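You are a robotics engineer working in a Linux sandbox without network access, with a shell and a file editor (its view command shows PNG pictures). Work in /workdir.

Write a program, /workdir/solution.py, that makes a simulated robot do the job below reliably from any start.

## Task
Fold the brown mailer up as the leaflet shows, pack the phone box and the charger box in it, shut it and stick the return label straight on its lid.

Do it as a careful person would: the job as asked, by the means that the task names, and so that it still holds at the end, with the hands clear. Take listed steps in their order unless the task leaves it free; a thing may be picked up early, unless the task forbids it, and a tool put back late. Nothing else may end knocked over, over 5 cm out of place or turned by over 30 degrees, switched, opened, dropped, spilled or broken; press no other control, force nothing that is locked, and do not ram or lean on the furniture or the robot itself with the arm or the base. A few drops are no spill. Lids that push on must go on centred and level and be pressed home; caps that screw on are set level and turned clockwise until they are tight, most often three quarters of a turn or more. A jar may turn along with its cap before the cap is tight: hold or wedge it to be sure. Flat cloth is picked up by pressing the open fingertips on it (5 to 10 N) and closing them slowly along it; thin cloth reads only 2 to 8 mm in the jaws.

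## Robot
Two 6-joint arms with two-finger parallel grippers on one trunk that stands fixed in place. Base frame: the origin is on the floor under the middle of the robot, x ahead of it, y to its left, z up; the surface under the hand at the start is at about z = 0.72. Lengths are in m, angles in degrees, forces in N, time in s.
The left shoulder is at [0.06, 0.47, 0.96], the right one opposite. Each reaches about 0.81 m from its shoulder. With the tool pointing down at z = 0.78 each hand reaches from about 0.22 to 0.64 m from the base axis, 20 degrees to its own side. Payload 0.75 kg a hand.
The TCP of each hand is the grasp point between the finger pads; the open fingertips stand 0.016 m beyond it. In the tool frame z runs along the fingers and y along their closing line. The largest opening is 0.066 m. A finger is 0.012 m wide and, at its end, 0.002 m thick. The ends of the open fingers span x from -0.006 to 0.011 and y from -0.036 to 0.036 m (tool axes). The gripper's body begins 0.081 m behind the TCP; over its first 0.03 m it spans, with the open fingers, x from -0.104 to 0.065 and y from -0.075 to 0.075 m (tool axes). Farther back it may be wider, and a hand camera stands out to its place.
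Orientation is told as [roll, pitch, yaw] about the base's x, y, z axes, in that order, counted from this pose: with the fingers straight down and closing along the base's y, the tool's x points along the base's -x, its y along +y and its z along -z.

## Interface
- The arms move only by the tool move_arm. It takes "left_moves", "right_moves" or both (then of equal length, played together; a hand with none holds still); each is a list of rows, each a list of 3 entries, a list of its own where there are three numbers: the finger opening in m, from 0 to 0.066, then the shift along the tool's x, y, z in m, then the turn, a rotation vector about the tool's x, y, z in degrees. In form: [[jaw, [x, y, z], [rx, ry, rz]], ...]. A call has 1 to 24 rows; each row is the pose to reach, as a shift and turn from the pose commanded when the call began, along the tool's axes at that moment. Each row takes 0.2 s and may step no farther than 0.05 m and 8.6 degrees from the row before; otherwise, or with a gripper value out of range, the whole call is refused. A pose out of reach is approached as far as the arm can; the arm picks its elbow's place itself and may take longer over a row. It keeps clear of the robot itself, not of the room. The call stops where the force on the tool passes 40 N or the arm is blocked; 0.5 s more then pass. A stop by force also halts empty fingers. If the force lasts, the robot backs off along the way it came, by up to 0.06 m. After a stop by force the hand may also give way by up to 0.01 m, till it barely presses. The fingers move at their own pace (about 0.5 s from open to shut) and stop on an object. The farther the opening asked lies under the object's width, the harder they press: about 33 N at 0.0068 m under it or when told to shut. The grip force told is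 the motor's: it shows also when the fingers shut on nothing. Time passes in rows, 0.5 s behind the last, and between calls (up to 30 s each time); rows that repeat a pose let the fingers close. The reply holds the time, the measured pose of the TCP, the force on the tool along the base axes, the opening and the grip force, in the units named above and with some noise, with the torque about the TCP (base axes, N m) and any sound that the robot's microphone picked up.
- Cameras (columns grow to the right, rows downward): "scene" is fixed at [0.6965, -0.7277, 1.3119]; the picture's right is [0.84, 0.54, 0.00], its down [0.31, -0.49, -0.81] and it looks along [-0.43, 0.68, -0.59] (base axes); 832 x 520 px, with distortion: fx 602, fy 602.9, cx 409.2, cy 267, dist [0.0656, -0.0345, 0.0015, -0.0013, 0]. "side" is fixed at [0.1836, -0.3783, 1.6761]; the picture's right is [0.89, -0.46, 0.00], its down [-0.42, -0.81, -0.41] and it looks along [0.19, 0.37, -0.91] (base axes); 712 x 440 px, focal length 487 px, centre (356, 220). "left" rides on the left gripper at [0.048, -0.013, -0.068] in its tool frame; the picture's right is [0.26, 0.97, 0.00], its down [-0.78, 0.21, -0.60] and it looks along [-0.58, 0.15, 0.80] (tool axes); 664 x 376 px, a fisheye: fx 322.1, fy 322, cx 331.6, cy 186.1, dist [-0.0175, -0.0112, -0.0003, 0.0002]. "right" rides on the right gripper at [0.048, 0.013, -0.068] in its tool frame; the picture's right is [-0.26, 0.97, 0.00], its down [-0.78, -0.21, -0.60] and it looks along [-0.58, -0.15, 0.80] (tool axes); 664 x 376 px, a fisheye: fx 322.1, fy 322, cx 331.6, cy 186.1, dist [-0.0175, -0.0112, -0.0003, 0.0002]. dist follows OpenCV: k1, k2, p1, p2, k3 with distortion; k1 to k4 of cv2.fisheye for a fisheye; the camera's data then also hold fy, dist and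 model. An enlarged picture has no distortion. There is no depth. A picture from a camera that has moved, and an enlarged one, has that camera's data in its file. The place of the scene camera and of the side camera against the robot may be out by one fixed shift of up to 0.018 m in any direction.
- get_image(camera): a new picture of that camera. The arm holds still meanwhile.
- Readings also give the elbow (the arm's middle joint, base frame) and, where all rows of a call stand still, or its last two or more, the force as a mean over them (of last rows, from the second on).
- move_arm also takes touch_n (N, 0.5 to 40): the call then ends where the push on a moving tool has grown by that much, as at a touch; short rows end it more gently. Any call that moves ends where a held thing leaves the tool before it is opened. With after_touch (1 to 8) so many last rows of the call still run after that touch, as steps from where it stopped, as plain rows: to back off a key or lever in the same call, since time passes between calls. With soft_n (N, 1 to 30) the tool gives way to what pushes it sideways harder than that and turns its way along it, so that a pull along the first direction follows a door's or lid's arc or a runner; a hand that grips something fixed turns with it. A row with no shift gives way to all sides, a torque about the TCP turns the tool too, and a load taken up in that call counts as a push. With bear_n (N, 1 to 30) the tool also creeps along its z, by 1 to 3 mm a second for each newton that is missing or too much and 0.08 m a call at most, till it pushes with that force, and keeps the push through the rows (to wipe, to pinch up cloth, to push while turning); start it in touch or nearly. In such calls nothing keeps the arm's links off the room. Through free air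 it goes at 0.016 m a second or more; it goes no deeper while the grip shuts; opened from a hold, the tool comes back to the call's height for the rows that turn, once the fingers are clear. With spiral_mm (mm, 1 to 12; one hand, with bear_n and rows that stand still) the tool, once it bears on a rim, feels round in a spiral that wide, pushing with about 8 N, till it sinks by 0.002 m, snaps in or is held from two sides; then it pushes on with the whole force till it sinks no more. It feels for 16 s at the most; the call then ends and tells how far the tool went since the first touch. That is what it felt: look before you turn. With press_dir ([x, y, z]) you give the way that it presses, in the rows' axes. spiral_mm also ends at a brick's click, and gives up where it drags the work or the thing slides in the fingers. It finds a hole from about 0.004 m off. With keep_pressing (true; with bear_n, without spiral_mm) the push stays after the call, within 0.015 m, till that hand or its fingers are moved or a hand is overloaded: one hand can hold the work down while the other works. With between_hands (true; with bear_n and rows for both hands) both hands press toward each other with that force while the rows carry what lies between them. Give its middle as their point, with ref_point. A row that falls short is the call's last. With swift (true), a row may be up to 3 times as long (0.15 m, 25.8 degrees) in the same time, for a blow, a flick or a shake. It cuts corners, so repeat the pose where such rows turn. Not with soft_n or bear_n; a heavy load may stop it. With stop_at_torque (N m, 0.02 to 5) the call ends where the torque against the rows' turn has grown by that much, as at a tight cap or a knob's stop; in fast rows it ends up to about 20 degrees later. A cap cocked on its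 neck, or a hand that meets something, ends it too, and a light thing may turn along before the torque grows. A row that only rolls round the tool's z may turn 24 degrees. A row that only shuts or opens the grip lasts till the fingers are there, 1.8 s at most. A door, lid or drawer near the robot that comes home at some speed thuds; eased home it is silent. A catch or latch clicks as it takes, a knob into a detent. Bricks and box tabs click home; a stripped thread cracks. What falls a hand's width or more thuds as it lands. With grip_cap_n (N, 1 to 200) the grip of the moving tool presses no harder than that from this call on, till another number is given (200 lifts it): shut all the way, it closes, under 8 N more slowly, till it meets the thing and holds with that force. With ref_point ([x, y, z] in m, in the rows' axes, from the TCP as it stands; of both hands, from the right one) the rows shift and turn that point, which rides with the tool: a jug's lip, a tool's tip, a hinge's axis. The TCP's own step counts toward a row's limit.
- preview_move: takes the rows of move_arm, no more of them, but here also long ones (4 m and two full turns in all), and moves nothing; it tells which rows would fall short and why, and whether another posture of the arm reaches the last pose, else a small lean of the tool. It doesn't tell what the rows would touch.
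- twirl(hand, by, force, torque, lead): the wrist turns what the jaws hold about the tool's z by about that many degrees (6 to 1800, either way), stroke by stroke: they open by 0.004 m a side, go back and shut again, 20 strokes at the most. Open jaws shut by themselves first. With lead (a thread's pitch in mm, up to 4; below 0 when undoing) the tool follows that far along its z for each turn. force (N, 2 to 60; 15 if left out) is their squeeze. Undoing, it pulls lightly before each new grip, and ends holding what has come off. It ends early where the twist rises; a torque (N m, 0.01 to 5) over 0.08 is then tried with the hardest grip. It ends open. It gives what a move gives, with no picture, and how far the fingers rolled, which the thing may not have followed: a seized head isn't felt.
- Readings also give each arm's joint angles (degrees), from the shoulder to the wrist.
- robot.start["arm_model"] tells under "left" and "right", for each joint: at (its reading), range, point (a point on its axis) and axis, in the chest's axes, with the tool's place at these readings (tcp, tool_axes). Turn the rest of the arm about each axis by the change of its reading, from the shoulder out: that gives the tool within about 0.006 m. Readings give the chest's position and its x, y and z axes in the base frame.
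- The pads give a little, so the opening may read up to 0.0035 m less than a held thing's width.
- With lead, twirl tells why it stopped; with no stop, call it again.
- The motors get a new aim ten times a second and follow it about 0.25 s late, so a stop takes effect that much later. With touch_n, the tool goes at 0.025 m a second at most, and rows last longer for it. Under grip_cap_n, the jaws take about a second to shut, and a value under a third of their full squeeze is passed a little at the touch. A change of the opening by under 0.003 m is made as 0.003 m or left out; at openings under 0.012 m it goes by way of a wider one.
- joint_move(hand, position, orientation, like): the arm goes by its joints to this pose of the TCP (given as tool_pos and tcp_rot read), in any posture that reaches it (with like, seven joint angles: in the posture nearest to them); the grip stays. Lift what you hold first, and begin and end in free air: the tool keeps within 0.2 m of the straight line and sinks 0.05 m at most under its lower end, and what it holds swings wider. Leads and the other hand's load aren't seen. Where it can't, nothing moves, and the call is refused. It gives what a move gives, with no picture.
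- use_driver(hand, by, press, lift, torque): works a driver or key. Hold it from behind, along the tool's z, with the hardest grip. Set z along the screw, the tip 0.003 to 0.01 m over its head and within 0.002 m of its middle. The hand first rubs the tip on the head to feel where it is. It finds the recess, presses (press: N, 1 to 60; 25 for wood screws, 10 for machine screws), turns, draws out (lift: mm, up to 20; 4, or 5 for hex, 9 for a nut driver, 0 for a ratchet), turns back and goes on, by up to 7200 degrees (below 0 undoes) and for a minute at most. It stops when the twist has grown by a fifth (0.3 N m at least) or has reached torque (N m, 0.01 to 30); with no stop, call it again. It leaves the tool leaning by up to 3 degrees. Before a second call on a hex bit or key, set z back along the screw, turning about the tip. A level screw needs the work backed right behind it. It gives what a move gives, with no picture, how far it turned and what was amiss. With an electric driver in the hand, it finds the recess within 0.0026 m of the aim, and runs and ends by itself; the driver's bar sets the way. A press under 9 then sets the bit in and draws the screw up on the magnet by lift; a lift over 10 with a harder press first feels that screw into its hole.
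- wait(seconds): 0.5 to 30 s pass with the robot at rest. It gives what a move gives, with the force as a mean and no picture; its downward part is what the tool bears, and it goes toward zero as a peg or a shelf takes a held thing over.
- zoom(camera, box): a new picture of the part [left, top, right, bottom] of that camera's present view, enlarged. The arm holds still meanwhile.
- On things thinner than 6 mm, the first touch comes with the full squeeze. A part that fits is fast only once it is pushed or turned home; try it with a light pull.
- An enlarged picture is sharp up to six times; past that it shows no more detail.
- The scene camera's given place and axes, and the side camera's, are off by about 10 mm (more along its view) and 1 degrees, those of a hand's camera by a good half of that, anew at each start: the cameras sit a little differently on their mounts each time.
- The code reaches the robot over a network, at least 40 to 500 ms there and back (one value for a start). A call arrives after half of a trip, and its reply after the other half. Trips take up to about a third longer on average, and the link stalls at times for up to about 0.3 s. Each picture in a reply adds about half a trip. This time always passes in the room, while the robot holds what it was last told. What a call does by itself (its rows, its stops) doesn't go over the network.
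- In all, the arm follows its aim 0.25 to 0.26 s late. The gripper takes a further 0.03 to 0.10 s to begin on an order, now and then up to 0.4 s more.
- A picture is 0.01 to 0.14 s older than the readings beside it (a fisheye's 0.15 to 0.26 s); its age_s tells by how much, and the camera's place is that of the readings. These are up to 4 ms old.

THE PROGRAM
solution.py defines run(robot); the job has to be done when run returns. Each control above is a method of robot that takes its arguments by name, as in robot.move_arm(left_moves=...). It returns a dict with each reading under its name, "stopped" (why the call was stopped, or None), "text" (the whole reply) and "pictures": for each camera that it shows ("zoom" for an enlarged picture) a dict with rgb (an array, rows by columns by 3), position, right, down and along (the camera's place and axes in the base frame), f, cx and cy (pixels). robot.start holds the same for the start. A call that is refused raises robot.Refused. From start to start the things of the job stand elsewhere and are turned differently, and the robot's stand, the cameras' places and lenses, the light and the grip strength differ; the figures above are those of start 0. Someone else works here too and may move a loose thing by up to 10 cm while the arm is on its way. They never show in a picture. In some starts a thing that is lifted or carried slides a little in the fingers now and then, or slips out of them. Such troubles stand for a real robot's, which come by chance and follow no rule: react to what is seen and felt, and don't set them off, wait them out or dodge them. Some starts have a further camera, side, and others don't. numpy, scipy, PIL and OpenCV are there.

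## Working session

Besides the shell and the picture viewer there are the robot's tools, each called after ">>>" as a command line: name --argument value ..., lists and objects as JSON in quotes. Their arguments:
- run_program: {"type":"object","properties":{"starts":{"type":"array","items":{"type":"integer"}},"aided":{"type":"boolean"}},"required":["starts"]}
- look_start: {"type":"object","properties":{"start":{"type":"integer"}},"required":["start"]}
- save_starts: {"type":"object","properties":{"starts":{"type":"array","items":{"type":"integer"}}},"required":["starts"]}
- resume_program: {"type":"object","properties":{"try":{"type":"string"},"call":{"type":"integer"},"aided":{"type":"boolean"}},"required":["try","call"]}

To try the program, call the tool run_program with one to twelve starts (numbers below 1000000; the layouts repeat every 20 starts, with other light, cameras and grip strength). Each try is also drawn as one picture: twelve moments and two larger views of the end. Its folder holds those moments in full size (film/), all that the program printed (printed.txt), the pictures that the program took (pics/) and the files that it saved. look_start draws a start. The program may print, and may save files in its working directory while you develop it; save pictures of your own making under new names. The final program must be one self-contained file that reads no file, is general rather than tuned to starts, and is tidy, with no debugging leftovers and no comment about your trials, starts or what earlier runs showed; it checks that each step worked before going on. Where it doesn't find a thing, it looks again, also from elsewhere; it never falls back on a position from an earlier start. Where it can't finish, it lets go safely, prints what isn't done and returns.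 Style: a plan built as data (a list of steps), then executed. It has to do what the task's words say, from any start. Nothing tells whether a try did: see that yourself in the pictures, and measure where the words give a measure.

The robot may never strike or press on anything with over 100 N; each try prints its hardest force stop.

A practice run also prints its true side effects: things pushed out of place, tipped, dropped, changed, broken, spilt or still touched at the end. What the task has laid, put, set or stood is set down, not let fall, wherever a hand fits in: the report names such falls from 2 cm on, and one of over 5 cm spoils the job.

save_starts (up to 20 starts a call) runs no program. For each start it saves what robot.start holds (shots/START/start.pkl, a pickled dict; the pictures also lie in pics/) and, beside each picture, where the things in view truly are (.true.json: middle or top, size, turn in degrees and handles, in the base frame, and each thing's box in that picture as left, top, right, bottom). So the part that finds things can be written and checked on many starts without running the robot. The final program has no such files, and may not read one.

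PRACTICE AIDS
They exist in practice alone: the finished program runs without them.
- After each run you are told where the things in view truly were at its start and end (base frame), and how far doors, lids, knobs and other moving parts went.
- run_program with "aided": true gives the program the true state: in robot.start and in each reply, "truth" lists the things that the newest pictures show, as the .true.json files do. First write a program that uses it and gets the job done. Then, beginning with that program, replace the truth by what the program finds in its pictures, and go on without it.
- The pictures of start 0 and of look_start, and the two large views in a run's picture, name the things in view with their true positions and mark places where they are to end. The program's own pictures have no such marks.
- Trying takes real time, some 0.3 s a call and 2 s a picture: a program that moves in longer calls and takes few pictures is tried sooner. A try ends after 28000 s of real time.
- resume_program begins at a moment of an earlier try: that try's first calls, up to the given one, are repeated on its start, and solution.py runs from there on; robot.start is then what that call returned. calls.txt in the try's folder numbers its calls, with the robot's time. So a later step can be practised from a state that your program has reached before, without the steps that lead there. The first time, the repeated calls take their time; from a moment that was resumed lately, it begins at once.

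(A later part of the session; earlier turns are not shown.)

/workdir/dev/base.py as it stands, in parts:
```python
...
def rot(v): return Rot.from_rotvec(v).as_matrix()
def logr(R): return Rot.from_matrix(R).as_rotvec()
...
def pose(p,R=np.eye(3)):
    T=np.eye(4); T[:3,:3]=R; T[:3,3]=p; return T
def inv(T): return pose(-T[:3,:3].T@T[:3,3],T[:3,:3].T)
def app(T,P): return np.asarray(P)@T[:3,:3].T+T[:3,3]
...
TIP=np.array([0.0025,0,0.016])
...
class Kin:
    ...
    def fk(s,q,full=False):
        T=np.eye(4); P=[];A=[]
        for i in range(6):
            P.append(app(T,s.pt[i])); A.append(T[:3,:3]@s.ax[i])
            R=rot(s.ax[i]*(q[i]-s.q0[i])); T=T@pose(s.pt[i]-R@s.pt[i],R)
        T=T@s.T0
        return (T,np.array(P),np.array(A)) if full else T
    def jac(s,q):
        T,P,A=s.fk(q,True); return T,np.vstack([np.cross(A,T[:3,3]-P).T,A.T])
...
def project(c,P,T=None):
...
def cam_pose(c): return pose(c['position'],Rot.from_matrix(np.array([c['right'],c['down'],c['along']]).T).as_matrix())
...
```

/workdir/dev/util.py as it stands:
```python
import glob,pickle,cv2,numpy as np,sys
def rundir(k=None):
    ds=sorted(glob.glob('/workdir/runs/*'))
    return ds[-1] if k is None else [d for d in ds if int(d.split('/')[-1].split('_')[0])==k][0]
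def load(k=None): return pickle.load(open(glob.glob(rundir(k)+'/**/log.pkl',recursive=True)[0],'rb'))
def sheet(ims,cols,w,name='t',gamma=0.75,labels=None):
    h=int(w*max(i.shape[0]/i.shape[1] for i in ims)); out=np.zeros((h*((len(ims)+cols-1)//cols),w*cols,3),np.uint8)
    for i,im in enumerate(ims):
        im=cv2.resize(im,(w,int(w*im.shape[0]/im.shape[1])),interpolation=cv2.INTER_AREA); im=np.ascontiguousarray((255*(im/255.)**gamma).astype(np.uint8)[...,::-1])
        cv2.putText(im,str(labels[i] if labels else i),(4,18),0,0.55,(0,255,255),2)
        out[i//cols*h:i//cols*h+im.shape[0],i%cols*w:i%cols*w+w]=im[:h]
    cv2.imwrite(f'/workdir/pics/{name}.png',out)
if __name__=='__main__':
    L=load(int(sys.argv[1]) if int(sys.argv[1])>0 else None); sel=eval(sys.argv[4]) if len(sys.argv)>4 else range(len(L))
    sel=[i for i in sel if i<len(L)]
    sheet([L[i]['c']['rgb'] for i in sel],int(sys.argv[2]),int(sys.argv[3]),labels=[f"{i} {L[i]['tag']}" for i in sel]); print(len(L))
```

View /workdir/pics/t.png

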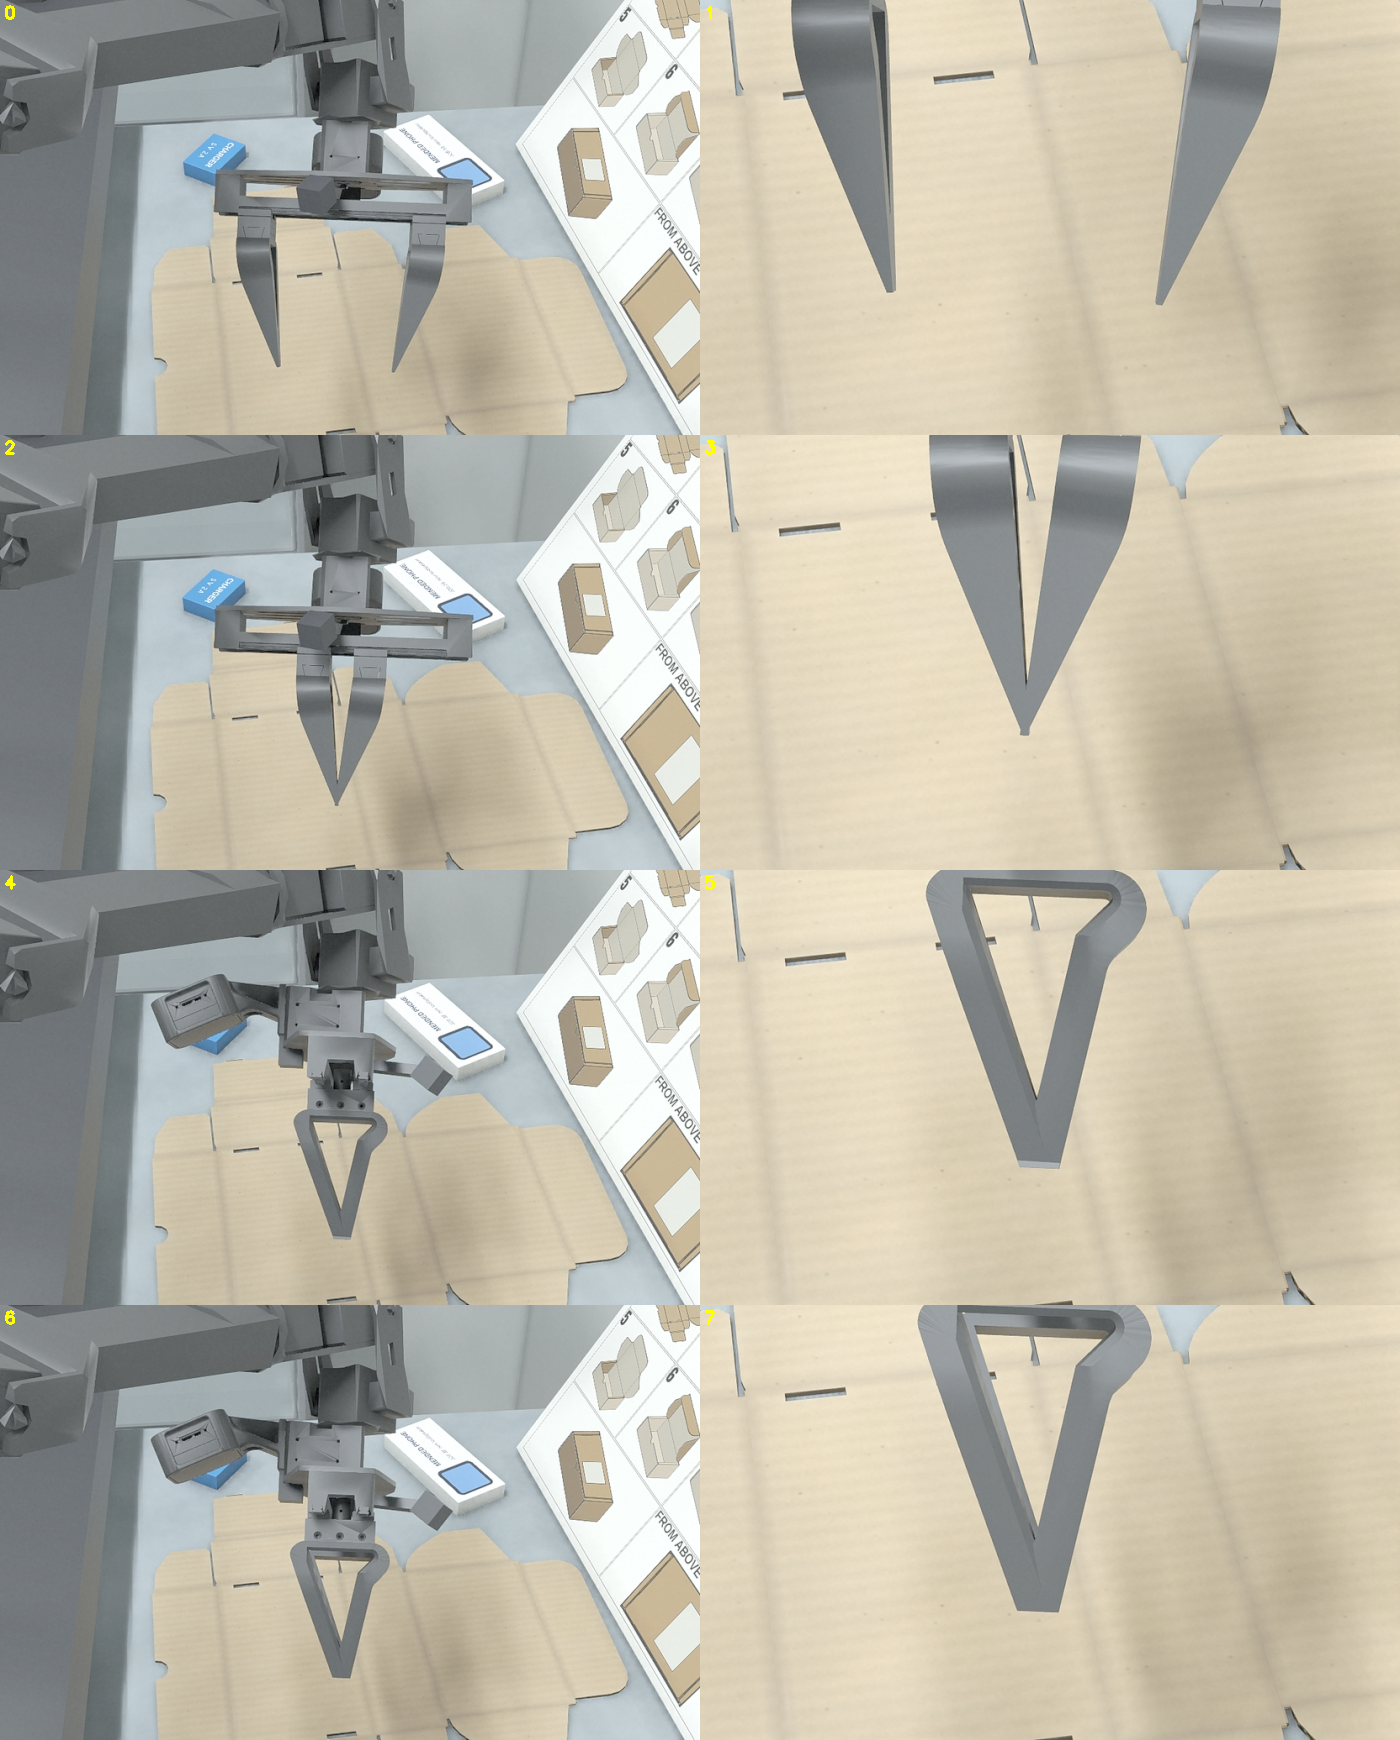

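View /workdir/pics/u.png

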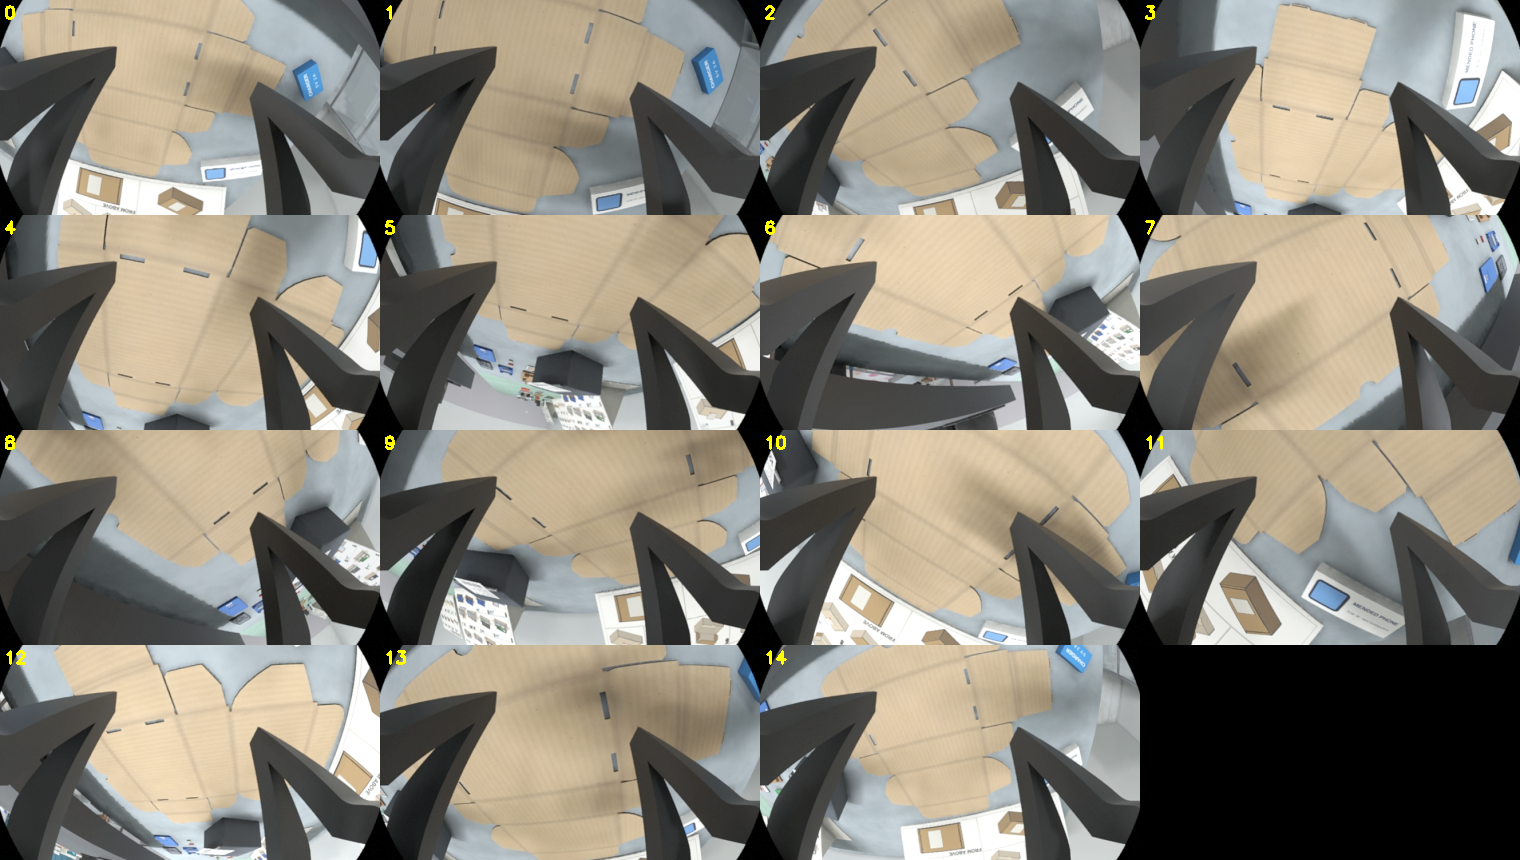

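```bash
cd /workdir/dev; cat > outl.py <<'E'
import cv2,numpy as np
im=cv2.imread('../pics/top.png').astype(np.float32)
c=(im[...,2]-im[...,0])/(im[...,2]+im[...,0]+20)
m=(cv2.GaussianBlur(c,(0,0),1.2)>0.08).astype(np.uint8)
cs,_=cv2.findContours(m,cv2.RETR_EXTERNAL,cv2.CHAIN_APPROX_NONE); C=max(cs,key=cv2.contourArea)
src=np.float32([[578,715],[1348,706],[587,1636],[1357,1630],[603,265],[1312,257],[329,945],[1604,933],[332,1413],[1607,1401]])
dst=np.float32([[113.2,95],[113.2,-95],[-113.4,95],[-113.4,-95],[225,87.3],[225,-87.3],[57.6,157.2],[57.6,-157.2],[-57.6,157.2],[-57.6,-157.2]])
H,_=cv2.findHomography(src,dst); print(np.round(cv2.perspectiveTransform(src[None],H)[0]-dst,1).tolist())
P=cv2.perspectiveTransform(cv2.approxPolyDP(C,1.8,True).astype(np.float32),H)[:,0]
print([ (round(float(a),1),round(float(b),1)) for a,b in P])
print(cv2.perspectiveTransform(np.float32([[[585,1009],[604,1105],[588,1249],[607,1345],[1327,1001],[1346,1098],[1329,1241],[1348,1337]]]),H)[0].round(1).tolist())
E
python3 outl.py
```

```text
[[0.5, -0.10000000149011612], [0.699999988079071, -0.10000000149011612], [0.10000000149011612, -0.20000000298023224], [-0.0, 0.10000000149011612], [-0.20000000298023224, 0.4000000059604645], [-0.30000001192092896, -0.10000000149011612], [-0.10000000149011612, -0.20000000298023224], [-0.20000000298023224, -0.30000001192092896], [-0.30000001192092896, 0.10000000149011612], [-0.10000000149011612, 0.30000001192092896]]
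[(276.0, -68.7), (277.8, -60.6), (278.1, 61.7), (276.2, 69.6), (270.9, 77.1), (264.2, 81.4), (256.6, 82.9), (226.4, 83.0), (225.7, 84.0), (225.7, 86.4), (224.3, 88.2), (218.6, 88.7), (202.1, 134.7), (200.1, 137.4), (164.5, 137.2), (152.8, 130.7), (138.4, 120.6), (127.9, 110.6), (121.6, 101.8), (118.6, 94.9), (117.8, 89.2), (116.8, 88.2), (116.1, 89.2), (115.9, 94.4), (113.0, 96.9), (111.3, 122.4), (97.2, 147.3), (64.1, 147.3), (59.1, 143.1), (58.8, 138.9), (58.1, 138.9), (57.5, 157.3), (56.6, 158.3), (54.1, 158.5), (53.4, 159.5), (51.6, 203.9), (50.3, 220.7), (49.1, 221.2), (41.4, 221.0), (38.2, 223.8), (20.4, 223.7), (18.2, 221.2), (-12.4, 220.7), (-18.3, 221.0), (-20.8, 223.5), (-38.0, 223.7), (-41.8, 220.8), (-50.2, 220.6), (-50.9, 219.8), (-53.9, 158.8), (-57.9, 157.3), (-58.2, 152.4), (-58.3, 105.7), (-56.9, 99.5), (-57.7, 96.5), (-58.9, 95.8), (-59.6, 96.5), (-59.7, 142.7), (-63.6, 146.7), (-97.4, 146.5), (-111.1, 122.0), (-112.8, 96.8), (-114.8, 95.1), (-114.7, 11.7), (-113.8, 10.7), (-109.4, 9.5), (-105.2, 5.2), (-104.0, -0.9), (-105.8, -5.9), (-109.0, -9.0), (-114.7, -11.4), (-114.6, -93.4), (-114.4, -94.6), (-112.4, -95.9), (-110.7, -121.4), (-96.9, -145.7), (-66.0, -146.3), (-63.5, -146.0), (-59.8, -142.6), (-59.0, -140.7), (-59.4, -96.2), (-58.4, -95.2), (-57.4, -96.0), (-56.7, -97.9), (-58.0, -102.8), (-57.7, -155.7), (-57.0, -156.9), (-54.5, -157.0), (-53.5, -157.7), (-51.3, -205.4), (-49.9, -219.1), (-40.8, -219.2), (-37.9, -222.0), (-20.7, -222.2), (-19.0, -220.0), (-17.5, -219.3), (17.9, -219.4), (20.8, -222.2), (38.5, -222.1), (40.5, -219.9), (42.5, -219.5), (50.3, -219.6), (51.1, -216.9), (53.4, -157.9), (56.6, -157.2), (57.6, -156.0), (58.0, -117.9), (58.7, -117.6), (58.7, -140.8), (59.5, -142.5), (62.4, -145.5), (65.3, -146.5), (95.1, -146.6), (97.1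, -146.1), (111.1, -121.6), (112.9, -96.3), (115.9, -93.6), (115.9, -88.2), (116.7, -87.5), (117.9, -89.2), (118.6, -94.4), (122.4, -102.8), (128.3, -110.5), (138.7, -120.2), (153.2, -130.2), (163.9, -136.3), (199.0, -136.4), (200.9, -135.2), (216.5, -91.5), (218.5, -87.8), (224.2, -87.4), (225.4, -85.4), (225.5, -83.0), (226.7, -82.0), (254.4, -82.3), (264.3, -80.4), (271.7, -75.1)]
[[41.099998474121094, 93.9000015258789], [17.399999618530273, 89.4000015258789], [-18.0, 93.69999694824219], [-41.70000076293945, 89.19999694824219], [41.29999923706055, -89.0999984741211], [17.399999618530273, -93.5999984741211], [-17.799999237060547, -89.0], [-41.400001525878906, -93.4000015258789]]
```

```bash
cd /workdir/dev; cat > model.py <<'E'
CARD=0.0028
def _mirror(p): return p+[(x,-y) for x,y in p[::-1]]
def _panels():
    ear=[(59.6,94.9),(112.9,94.9),(111,121.9),(97.1,146.5),(63.7,146.5),(59.6,142.7)]
    P={'base':(None,None,None,[(56.5,-98.2),(56.5,98.2),(-56.5,98.2),(-56.5,-98.2)]),
       'front':('base',(-56.5,0),(0,1),_mirror([(-104.2,1),(-105.5,5.5),(-109.2,9.3),(-114.7,11.2),(-114.7,94.9),(-56.5,94.9)])),
       'back':('base',(56.5,0),(0,-1),_mirror([(56.5,94.9),(115.3,94.9)])),
       'lid':('back',(115.3,0),(0,-1),_mirror([(115.3,87.2),(225.1,87.2)])),
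       'tuck':('lid',(225.1,0),(0,-1),_mirror([(225.1,82.5),(255.5,82.5),(264.2,80.9),(271.3,76),(276.1,69.1),(277.9,61)]))}
    for s,g in(('L',1),('R',-1)):
        f=lambda p:[(x,g*y) for x,y in p]
        P['front_ear'+s]=('front',(0,g*94.9),(g,0),f([(-x,y) for x,y in ear]))
        P['back_ear'+s]=('back',(0,g*94.9),(g,0),f(ear))
        P['wing'+s]=('lid',(0,g*87.2),(g,0),f([(117.8,87.2),(218.6,87.2),(200.7,136.7),(164.2,136.7),(153,130.4),(138.5,120.4),(128.1,110.5),(122,102.3),(118.6,94.6)]))
        P['outer'+s]=('base',(0,g*98.2),(g,0),f([(56.5,98.2),(57.8,104),(57.8,157.3),(-57.8,157.3),(-57.8,104),(-56.5,98.2)]))
        P['top'+s]=('outer'+s,(0,g*157.3),(g,0),f([(53.6,157.3),(53.4,164.1),(-53.4,164.1),(-53.6,157.3)]))
        tab=[(53.4,164.1),(50.5,220.2),(41,220.2),(38.2,222.9),(20.7,222.9),(18.2,220.2)]
        P['inner'+s]=('top'+s,(0,g*164.1),(g,0),f(tab+[(-x,y) for x,y in tab[::-1]]))
    return P
PANELS=_panels()
SLOTS=[np.array([(a*17.6,g*89.2),(a*41.4,g*89.2),(a*41.4,g*93.7),(a*17.6,g*93.7)])/1e3 for a in(1,-1) for g in(1,-1)]
def frames(B,ang):
    "pose of each panel (flat coordinates, z=0 in the card's middle) for box pose B"
    F={}
    for n,(par,pv,ax,_) in PANELS.items():
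        if par is None: F[n]=B@pose([0,0,CARD/2]); continue
        R=rot(np.r_[ax,0]*np.radians(ang.get(n,0.))); p=np.r_[pv,0]/1e3; F[n]=F[par]@pose(p-R@p,R)
    return F
def flat_edges(step=0.004):
    polys=[np.float32(p[3])/1e3 for p in PANELS.values()]; out=[]
    ins=lambda q:any(cv2.pointPolygonTest(p,(float(q[0]),float(q[1])),False)>=0 for p in polys) and not any(cv2.pointPolygonTest(np.float32(p),(float(q[0]),float(q[1])),False)>0 for p in SLOTS)
    for p in polys+SLOTS:
        for a,b in zip(p,np.roll(p,-1,0)):
            L=np.linalg.norm(b-a); k=int(round(L/step)); t=(b-a)/L
            for i in range(k):
                q=a+(b-a)*(i+.5)/k
                for n in(np.array([t[1],-t[0]]),np.array([-t[1],t[0]])):
                    if ins(q-n*0.001) and not ins(q+n*0.001) and not ins(q+n*0.0035): out.append(np.r_[q,CARD,n,0])
    return np.array(out)
FLAT=flat_edges()
def sample(im,uv): return cv2.remap(im,uv[...,0].astype(np.float32),uv[...,1].astype(np.float32),cv2.INTER_LINEAR,borderMode=cv2.BORDER_REPLICATE)
def twist(x): return pose(x[:3],rot(x[3:6]))
def fit_flat(c,B,T0,sig=(0.02,0.1),radii=(40,25,15,8,5,3,3)):
    "camera pose from the flat blank's outline"
    im=c['rgb'].astype(np.float32); br=cv2.GaussianBlur(im[...,0]-im[...,2],(0,0),0.8); gr=cv2.GaussianBlur(im.mean(2),(0,0),1.); H,W=br.shape
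    P=app(B,FLAT[:,:3]); N=FLAT[:,3:]@B[:3,:3].T; x=np.zeros(6)
    for rad in radii:
        T=T0@twist(x); u=project(c,P,T); t=project(c,P+np.cross(N,[0,0,1])*1e-3,T)-u; n=np.c_[t[:,1],-t[:,0]]; n/=np.linalg.norm(n,axis=1)[:,None]
        n*=np.sign(((project(c,P+N*1e-3,T)-u)*n).sum(1))[:,None]
        s=np.arange(-rad-1,rad+1.01,0.5); pr=sample(br,u[:,None]+s[None,:,None]*n[:,None]); g=pr[:,:-2]-pr[:,2:]
        k=np.clip(np.argmax(g*(1-0.3*np.abs(s[1:-1])/rad),1),1,g.shape[1]-2); i=np.arange(len(k))
        d=s[1:-1][k]+0.25*np.clip((g[i,k+1]-g[i,k-1])/np.maximum(2*g[i,k]-g[i,k+1]-g[i,k-1],1e-3),-1,1); e=u+d[:,None]*n
        gi=sample(gr,e[:,None]-3*n[:,None])[:,0]; go=sample(gr,e[:,None]+np.array([2,3,4,6.])[None,:,None]*n[:,None]).max(1)
        ok=(g[i,k]>5)&(go>0.55*gi)&(e[:,0]>4)&(e[:,0]<W-5)&(e[:,1]>4)&(e[:,1]<H-5)&(sample(br,e[:,None]-3*n[:,None])[:,0]>20)
        if ok.sum()<10: return None,0,0
        f=lambda x:np.r_[((project(c,P[ok],T0@twist(x))-e[ok])*n[ok]).sum(1),x[:3]/sig[0],x[3:]/sig[1]]
        x=least_squares(f,x,loss='cauchy',f_scale=max(0.5,rad/5),max_nfev=10,x_scale=[.01]*3+[.05]*3).x
    r=f(x)[:-6]; return T0@twist(x),int((abs(r)<1).sum()),float(np.median(abs(r)))
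E
cat > a1.py <<'E'
exec(open('base.py').read()); exec(open('model.py').read())
from util import *
import json
L=load(6); x,y,a=json.load(open('../poses.json'))['19']; B=pose([x,y,TABLE],rot([0,0,a])); ims=[]; D=[]
for l in L:
    if l['tag']!='cal': continue
    c=l['c']; T0=cam_pose(c); T,n,r=fit_flat(c,B,T0)
    h=l[l['cam']]; M=inv(h['T'])@T0; E=T@inv(M)
    print(l['cam'],n,round(r,2),'tip err',np.round((app(E,TIP)-app(h['T'],TIP))*1e3,1),'rot',np.round(np.degrees(logr(E[:3,:3]@h['T'][:3,:3].T)),1),np.degrees(h['q']).round())
    D.append((l['cam'],h['q'],h['T'],T0,T,n,h['F']))
    im=c['rgb'].copy()
    for u in project(c,app(B,FLAT[:,:3]),T): cv2.circle(im,tuple(int(round(v)) for v in u),1,(255,0,0),-1)
    ims.append(im)
sheet(ims[:30],5,300); pickle.dump(D,open('cal6.pkl','wb'))
E
python3 a1.py
```

```text
left 291 0.21 tip err [ 6.   2.2 -9.3] rot [-1.3  0.9  3.9] [65. 32. 76.  0. 73. 65.]
left 242 0.21 tip err [  3.5   2.4 -11.1] rot [-0.6  0.7  3.8] [54. 48. 56. 12. 86. 52.]
left 290 0.16 tip err [ 7.1 -6.6 -9.6] rot [-0.9  0.3  4.2] [53. 27. 93.  0. 61.  8.]
left 341 0.19 tip err [  2.9 -13.2 -10.2] rot [-1.1 -0.1  4.3] [ 48.  20. 104.   0.  56. -42.]
left 318 0.18 tip err [  2.4 -12.7  -9.3] rot [-1.1  0.1  4.1] [ 54.  38.  81.   0.  61. -36.]
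left 222 0.14 tip err [  4.7 -15.2  -3. ] rot [-0.9  1.2  4.4] [ 52.  36.  91.  26.  37. -57.]
left 222 0.15 tip err [ -5.4 -14.5  -2.9] rot [-1.4  1.2  4.4] [  52.   35.   91.   26.   37. -118.]
left 146 0.2 tip err [ -7.7  -6.1 -10.9] rot [-3.1  2.4  3. ] [  65.   34.  100.  -57.   12. -102.]
left 192 0.16 tip err [ -4.  -15.1  -5.7] rot [-2.1  1.3  3.9] [ 67.  37.  85. -10.  40. -68.]
left 250 0.2 tip err [ 9.3 -8.9 -4.6] rot [-1.8  1.6  3.9] [67. 37. 84. -9. 40. 22.]
left 257 0.23 tip err [ 8.1  1.5 -7.7] rot [-2.1  1.8  3.7] [66. 38. 84. -9. 39. 82.]
left 155 0.18 tip err [ 5.6  3.4 -9.6] rot [-1.8  1.2  4.1] [46. 34. 88.  7. 40. 71.]
left 340 0.22 tip err [ -2.8 -14.9  -7.1] rot [-0.9  0.1  4.3] [ 40.  36.  80.  11.  63. -84.]
left 248 0.18 tip err [ 7.7 -3.7 -9.3] rot [-1.1  0.8  4.1] [64. 41. 79. -0. 60. 33.]
left 341 0.16 tip err [  7.1  -2.9 -10. ] rot [-1.1  0.7  3.8] [64. 32. 69. -0. 80. 33.]
right 320 0.16 tip err [-2.4 -3.3 -7.6] rot [ 0.2  1.4 -1.8] [61. 22. 91.  0. 67. 61.]
right 265 0.15 tip err [-3.5 -2.4 -6.6] rot [ 0.2  1.3 -1.6] [50. 37. 75. 12. 78. 46.]
right 294 0.17 tip err [ 0.8  0.  -7.5] rot [ 0.1  0.6 -2.1] [ 48.  19. 106.   0.  56.   3.]
right 336 0.18 tip err [ 1.4  4.3 -7.3] rot [ 0.4  0.2 -2.1] [ 42.  14. 114.   0.  52. -48.]
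right 301 0.2 tip err [ 1.2  2.8 -7.4] rot [ 0.3  0.2 -2. ] [ 50.  30.  95.   0.  55. -40.]
right 221 0.18 tip err [ 4.   5.3 -4.9] rot [ 0.3  0.5 -2.3] [ 46.  29. 104.  31.  34. -68.]
right 209 0.18 tip err [ 1.1  8.  -3.5] rot [ 0.9  0.5 -2.3] [  46.   29.  104.   32.   34. -128.]
right 155 0.16 tip err [-0.2  3.7 -6.4] rot [ 1.5  0.7 -2. ] [ 62.  27. 113. -95.   8. -66.]
right 191 0.18 tip err [ 2.   5.6 -5.8] rot [ 0.7  0.5 -2.2] [ 64.  29. 100. -10.  32. -69.]
right 250 0.19 tip err [ 4.2 -0.3 -6.8] rot [ 0.   1.  -2.3] [ 64.  29. 100.  -9.  32.  20.]
right 270 0.16 tip err [ 0.5 -3.2 -8.3] rot [ 0.4  1.5 -1.9] [ 63.  29. 100.  -8.  32.  79.]
right 175 0.19 tip err [-2.2 -2.  -8.8] rot [ 1.   1.2 -2.1] [ 41.  27. 102.  12.  34.  62.]
right 334 0.24 tip err [-0.1  6.5 -5.4] rot [ 0.8 -0.  -2.1] [ 34.  30.  92.  12.  59. -92.]
right 217 0.19 tip err [ 1.  -2.3 -7.7] rot [-0.1  1.  -2.1] [60. 33. 95. -0. 53. 30.]
right 336 0.15 tip err [-0.8 -1.7 -8. ] rot [-0.   1.1 -1.7] [60. 21. 86. -0. 74. 30.]
```

```bash
cd /workdir/dev; cat > a2.py <<'E'
exec(open('base.py').read())
D=pickle.load(open('cal6.pkl','rb')); st=pickle.load(open('../shots/19/start.pkl','rb'))
def twist(x): return pose(x[:3],rot(x[3:6]))
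for n in('left','right'):
    K=Kin(st['arm_model'][n]); d=[x for x in D if x[0]==n]
    print('fk err',np.abs([K.fk(x[1])[:3,3]-x[2][:3,3] for x in d]).max(0))
    def grav(q):
        T,P,A=K.fk(q,True); pts=[(P[1]+P[2])/2,(P[2]+P[4])/2,app(T,[0,0,-0.11])]; m=[0.8,0.9,0.9]; first=[1,2,5]
        return np.array([sum(mm*np.cross(p-P[j],[0,0,-9.81])@A[j] for p,mm,f in zip(pts,m,first) if j<=f) for j in range(6)])
    G=[grav(x[1]) for x in d]
    for mode in(0,1,2,3):
        def res(p):
            out=[]
            for (_,q,T,C0,C,k,F),g in zip(d,G):
                dq=p[6:12]+(p[12:18]*g if mode in(1,2) else 0)
                if mode==2: dq=dq+p[18:24]*np.tanh((K.jac(q)[1][:3].T@F)/0.3)
                M=inv(T)@C0; E=K.fk(q+dq)@inv(K.fk(q))@T@M@twist(p[:6])
                if mode>=1: E=twist(p[24:30])@E
                e=inv(C)@E; out.append(np.r_[(app(E,app(inv(M),TIP))-app(C,app(inv(M),TIP)))*1e3,np.degrees(logr(e[:3,:3]))*3])
            return np.r_[np.ravel(out),p*3,p[24:30]*100]
        p=least_squares(res,np.zeros(30)).x; r=res(p)[:-36].reshape(-1,6)
        print(n,mode,'rms',r.std(0).round(2),'mount',(p[:3]*1e3).round(1),np.degrees(p[3:6]).round(2),'dq',np.degrees(p[6:12]).round(2),'flex',np.degrees(p[12:18]).round(2),'bl',np.degrees(p[18:24]).round(2),p[24:30].round(4))
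        if mode==1: print(r.round(1))
E
python3 a2.py
```

```text
fk err [0.0005 0.0006 0.0006]
left 0 rms [0.31 0.65 0.32 0.4  0.23 0.15] mount [ 2.7  1.3 16.4] [ 0.23 -0.79  1.44] dq [-0.   -0.79  0.8   1.16 -1.03  5.19] flex [0. 0. 0. 0. 0. 0.] bl [0. 0. 0. 0. 0. 0.] [0. 0. 0. 0. 0. 0.]
left 1 rms [0.25 0.34 0.2  0.21 0.26 0.1 ] mount [ 1.   2.4 14.9] [ 0.24  0.73 -0.56] dq [-0.18 -0.58 -0.32  1.   -0.75  2.47] flex [ 0.    0.01  0.15  0.05 -0.05  0.05] bl [-0. -0. -0.  0.  0.  0.] [-0.0047 -0.0025 -0.0008 -0.0025  0.0025  0.0021]
[[-0.3  0.  -0.3 -0.1  0.3  0.1]
 [ 0.1 -0.7 -0.1 -0.1  0.4  0. ]
 [ 0.3  0.6 -0.3 -0.1 -0.5 -0.1]
 [-0.4  0.6  0.3 -0.1  0.   0.1]
 [ 0.1 -0.   0.  -0.1 -0.  -0. ]
 [ 0.4  0.1  0.2 -0.  -0.3  0. ]
 [-0.1 -0.5  0.2  0.3 -0.2  0. ]
 [-0.  -0.1 -0.2 -0.1 -0.2 -0.1]
 [-0.4  0.2 -0.2  0.3  0.4  0.2]
 [-0.1  0.1  0.1 -0.   0.   0.1]
 [-0.  -0.3  0.  -0.2  0.2 -0.1]
 [ 0.4  0.4 -0.1  0.5 -0.1 -0. ]
 [ 0.3 -0.1 -0.1 -0.1 -0.3 -0.1]
 [-0.1 -0.3  0.2 -0.3  0.2 -0.1]
 [-0.1  0.1  0.2  0.2 -0.  -0.1]]
left 2 rms [0.26 0.31 0.19 0.21 0.27 0.1 ] mount [ 0.8  2.4 15. ] [ 0.24  0.95 -0.85] dq [-0.19 -0.56 -0.37  1.03 -0.74  2.08] flex [ 0.    0.01  0.15  0.07 -0.01 -0.  ] bl [ 0.02  0.02 -0.02  0.07  0.02 -0.1 ] [-0.0046 -0.0023 -0.0008 -0.0024  0.0023  0.002 ]
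left 3 rms [0.28 0.37 0.22 0.2  0.25 0.09] mount [ 1.6  2.2 15.2] [0.24 0.22 0.16] dq [-0.17 -0.31  0.05  1.03 -0.74  3.35] flex [ 0.  0.  0.  0. -0. -0.] bl [ 0. -0. -0. -0.  0.  0.] [-0.0045 -0.0022 -0.0001 -0.0027  0.002   0.002 ]
fk err [0.0005 0.0004 0.0005]
right 0 rms [0.48 0.51 0.37 0.5  0.39 0.37] mount [-3.5 -2.2  8.2] [ 0.28 -0.09 -0.84] dq [-0.17 -0.26  0.3   1.35 -0.11  1.7 ] flex [0. 0. 0. 0. 0. 0.] bl [0. 0. 0. 0. 0. 0.] [0. 0. 0. 0. 0. 0.]
right 1 rms [0.27 0.3  0.31 0.17 0.21 0.23] mount [-3.7 -0.4  5.9] [ 0.31 -0.16 -0.66] dq [-0.5  -0.57 -0.1   1.39  0.08  1.21] flex [-0.    0.03  0.1  -0.25 -0.15 -0.01] bl [ 0. -0.  0.  0.  0.  0.] [ 0.0002  0.002  -0.0045 -0.0001 -0.0028  0.0002]
[[-0.2  0.  -0.1 -0.   0.1  0. ]
 [ 0.1  0.2 -0.1  0.1 -0.2  0.1]
 [-0.1 -0.4  0.1  0.   0.2  0.1]
 [-0.4 -0.7 -0.  -0.2 -0.1 -0.1]
 [ 0.4  0.3  0.1  0.1  0.   0.1]
 [ 0.2 -0.3 -0.1  0.1  0.1  0.2]
 [-0.4  0.1 -0.   0.3 -0.3  0. ]
 [-0.   0.2 -0.1 -0.1  0.3 -0. ]
 [-0.4  0.2 -0.1  0.1 -0.4 -0. ]
 [ 0.1 -0.1 -0.1 -0.1  0.2  0.1]
 [ 0.1  0.1 -0.3 -0.4 -0.2 -0. ]
 [ 0.5 -0.1  0.9  0.1 -0.2 -0.8]
 [ 0.3  0.2 -0.6  0.   0.3  0.2]
 [-0.2  0.5  0.3 -0.2  0.1  0.1]
 [ 0.  -0.4  0.2  0.2  0.2  0.1]]
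right 2 rms [0.26 0.25 0.27 0.17 0.21 0.25] mount [-3.6 -0.4  5.9] [ 0.3  -0.23 -0.56] dq [-0.49 -0.46  0.17  1.4   0.07  1.1 ] flex [ 0.    0.01  0.03 -0.2  -0.12 -0.01] bl [0.02 0.01 0.03 0.   0.01 0.1 ] [ 0.0003  0.0018 -0.0047 -0.0003 -0.0029  0.0002]
right 3 rms [0.32 0.32 0.33 0.17 0.21 0.24] mount [-3.2 -0.7  6.4] [ 0.31 -0.56 -0.14] dq [-0.5  -0.16  0.12  1.43  0.08  0.56] flex [-0. -0.  0. -0. -0.  0.] bl [-0.  0. -0. -0.  0.  0.] [ 0.0006  0.0019 -0.0035  0.0005 -0.0036  0.0004]
```

```bash
cd /workdir/dev; cat > a3.py <<'E'
exec(open('base.py').read())
for s in(19,3):
  st=pickle.load(open(f'../shots/{s}/start.pkl','rb'))
  for n in('left','right'):
    K=Kin(st['arm_model'][n]); T,P,A=K.fk(np.zeros(6),True); print(n,'\n',np.c_[P,A].round(4),'\n',T[:3].round(4))
for s in range(20):
  st=pickle.load(open(f'../shots/{s}/start.pkl','rb')); print(st['left_tcp_rot'],st['right_tcp_rot'],st['left_contact_force'],st['chest position'],st['pictures']['left']['f'],st['pictures']['left']['rgb'].shape,st['pictures']['scene']['f'],st['pictures']['scene']['rgb'].shape)
E
python3 a3.py
```

```text
left 
 [[ 0.06    0.47    0.9119  0.      0.     -1.    ]
 [ 0.06    0.47    0.96    0.      1.      0.    ]
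 [ 0.1195  0.4701  1.26    0.      1.      0.    ]
 [ 0.1196  0.47    1.46   -0.     -0.     -1.    ]
 [ 0.1195  0.47    1.56    0.0001  1.     -0.    ]
 [ 0.1195  0.47    1.6647 -0.0001 -0.0001 -1.    ]] 
 [[ 1.      0.001  -0.0007  0.1195]
 [-0.001   1.      0.      0.4701]
 [ 0.0007 -0.      1.      1.7597]]
right 
 [[ 0.06   -0.47    0.912   0.      0.      1.    ]
 [ 0.06   -0.47    0.96   -0.      1.      0.    ]
 [ 0.1196 -0.47    1.26   -0.      1.      0.    ]
 [ 0.1196 -0.47    1.4601 -0.     -0.      1.    ]
 [ 0.1196 -0.47    1.56    0.      1.      0.    ]
 [ 0.1195 -0.47    1.6647 -0.0001  0.      1.    ]] 
 [[ 1.     -0.0007 -0.0009  0.1194]
 [ 0.0007  1.      0.     -0.47  ]
 [ 0.0009 -0.      1.      1.7597]]
left 
 [[ 0.06    0.47    0.912   0.      0.     -1.    ]
 [ 0.06    0.47    0.96   -0.0001  1.      0.    ]
 [ 0.1196  0.47    1.26   -0.0001  1.      0.    ]
 [ 0.1196  0.47    1.46   -0.      0.     -1.    ]
 [ 0.1196  0.47    1.56   -0.0001  1.      0.    ]
 [ 0.1196  0.4699  1.6647  0.      0.0001 -1.    ]] 
 [[ 1.      0.0008 -0.0009  0.1195]
 [-0.0008  1.     -0.0001  0.47  ]
 [ 0.0009  0.0001  1.      1.7597]]
right 
 [[ 0.06   -0.47    0.9119  0.      0.      1.    ]
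 [ 0.06   -0.47    0.96   -0.0001  1.      0.    ]
 [ 0.1195 -0.47    1.2601 -0.0001  1.     -0.    ]
 [ 0.1196 -0.47    1.46   -0.      0.      1.    ]
 [ 0.1196 -0.47    1.56   -0.0001  1.      0.    ]
 [ 0.1196 -0.47    1.6647 -0.     -0.0001  1.    ]] 
 [[ 1.     -0.0009 -0.0008  0.1194]
 [ 0.0009  1.     -0.0001 -0.47  ]
 [ 0.0008  0.0001  1.      1.7598]]
[0.9, 0.9, -0.3] [-0.9, 0.9, 0.1] [-0.3, -0.4, -0.3] [-0.0001, 0.0001, 0.9602] 322.1 (376, 664, 3) 602.0 (520, 832, 3)
[0.9, 0.8, -0.1] [-0.5, 1.0, 0.3] [-0.9, 0.8, 0.0] [0.0, -0.0002, 0.9599] 322.1 (376, 664, 3) 518.8 (520, 832, 3)
[0.8, 0.9, -0.2] [-1.1, 0.9, 0.2] [0.2, -0.9, -0.5] [0.0, 0.0002, 0.9601] 322.1 (376, 664, 3) 656.6 (520, 832, 3)
[0.7, 1.1, -0.2] [-1.0, 0.8, 0.3] [-0.8, 0.3, 0.2] [-0.0001, 0.0001, 0.9599] 322.1 (376, 664, 3) 551.7 (520, 832, 3)
[0.8, 0.9, -0.2] [-1.1, 0.8, 0.2] [-0.7, -0.6, 0.9] [0.0001, -0.0001, 0.96] 322.1 (376, 664, 3) 699.6 (520, 832, 3)
[0.7, 0.9, -0.2] [-0.8, 0.7, 0.3] [0.3, 0.7, -0.2] [0.0001, -0.0002, 0.9601] 322.1 (376, 664, 3) 699.6 (520, 832, 3)
[0.0, 1.1, -0.1] [-1.2, 0.7, 0.5] [-0.3, -0.1, -0.4] [0.0001, -0.0001, 0.96] 322.1 (376, 664, 3) 569.8 (520, 832, 3)
[0.4, 1.2, -0.1] [-1.1, 0.6, 0.3] [0.4, 0.0, 0.0] [-0.0, -0.0, 0.9599] 322.1 (376, 664, 3) 569.1 (520, 832, 3)
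[0.9, 0.9, -0.2] [-0.9, 0.7, 0.3] [-0.3, 0.3, -0.6] [0.0001, -0.0, 0.96] 322.1 (376, 664, 3) 544.9 (520, 832, 3)
[0.9, 0.8, -0.2] [-0.8, 0.9, 0.3] [0.5, -0.1, 0.5] [0.0, -0.0, 0.9598] 322.1 (376, 664, 3) 651.4 (520, 832, 3)
[0.9, 0.8, -0.1] [-0.9, 0.7, 0.3] [0.9, 0.5, 0.6] [0.0001, -0.0, 0.96] 322.1 (376, 664, 3) 699.6 (520, 832, 3)
[0.7, 0.9, -0.1] [-1.0, 0.7, 0.4] [1.1, 1.0, -0.2] [-0.0002, 0.0001, 0.96] 322.1 (376, 664, 3) 574.4 (520, 832, 3)
[1.0, 0.8, -0.1] [-0.8, 0.9, 0.2] [0.1, 0.0, -0.9] [-0.0001, 0.0, 0.96] 322.1 (376, 664, 3) 538.4 (520, 832, 3)
[0.4, 1.1, -0.2] [-1.1, 0.4, 0.4] [-0.4, 0.7, 0.2] [-0.0, 0.0001, 0.9601] 322.1 (376, 664, 3) 583.0 (520, 832, 3)
[0.8, 0.8, -0.1] [-1.1, 0.8, 0.4] [-0.2, -0.2, 0.1] [-0.0001, 0.0, 0.9599] 322.1 (376, 664, 3) 578.0 (520, 832, 3)
[0.9, 0.9, -0.2] [-1.1, 0.7, 0.2] [0.2, -1.1, 0.2] [-0.0, 0.0, 0.9601] 322.1 (376, 664, 3) 699.6 (520, 832, 3)
[0.5, 0.8, -0.2] [-1.1, 0.8, 0.5] [0.1, -0.9, 0.0] [0.0001, 0.0, 0.96] 322.1 (376, 664, 3) 662.0 (520, 832, 3)
[1.0, 0.8, -0.1] [-0.8, 0.9, 0.3] [0.5, 0.1, -0.4] [0.0, 0.0001, 0.9599] 322.1 (376, 664, 3) 699.6 (520, 832, 3)
[1.1, 0.7, -0.2] [-0.6, 1.0, 0.1] [-0.6, 0.4, 0.1] [0.0, 0.0, 0.9599] 322.1 (376, 664, 3) 699.6 (520, 832, 3)
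[1.0, 0.7, -0.2] [-0.8, 0.8, 0.3] [-0.5, 0.3, 0.7] [-0.0001, -0.0, 0.9602] 322.1 (376, 664, 3) 602.5 (520, 832, 3)
```

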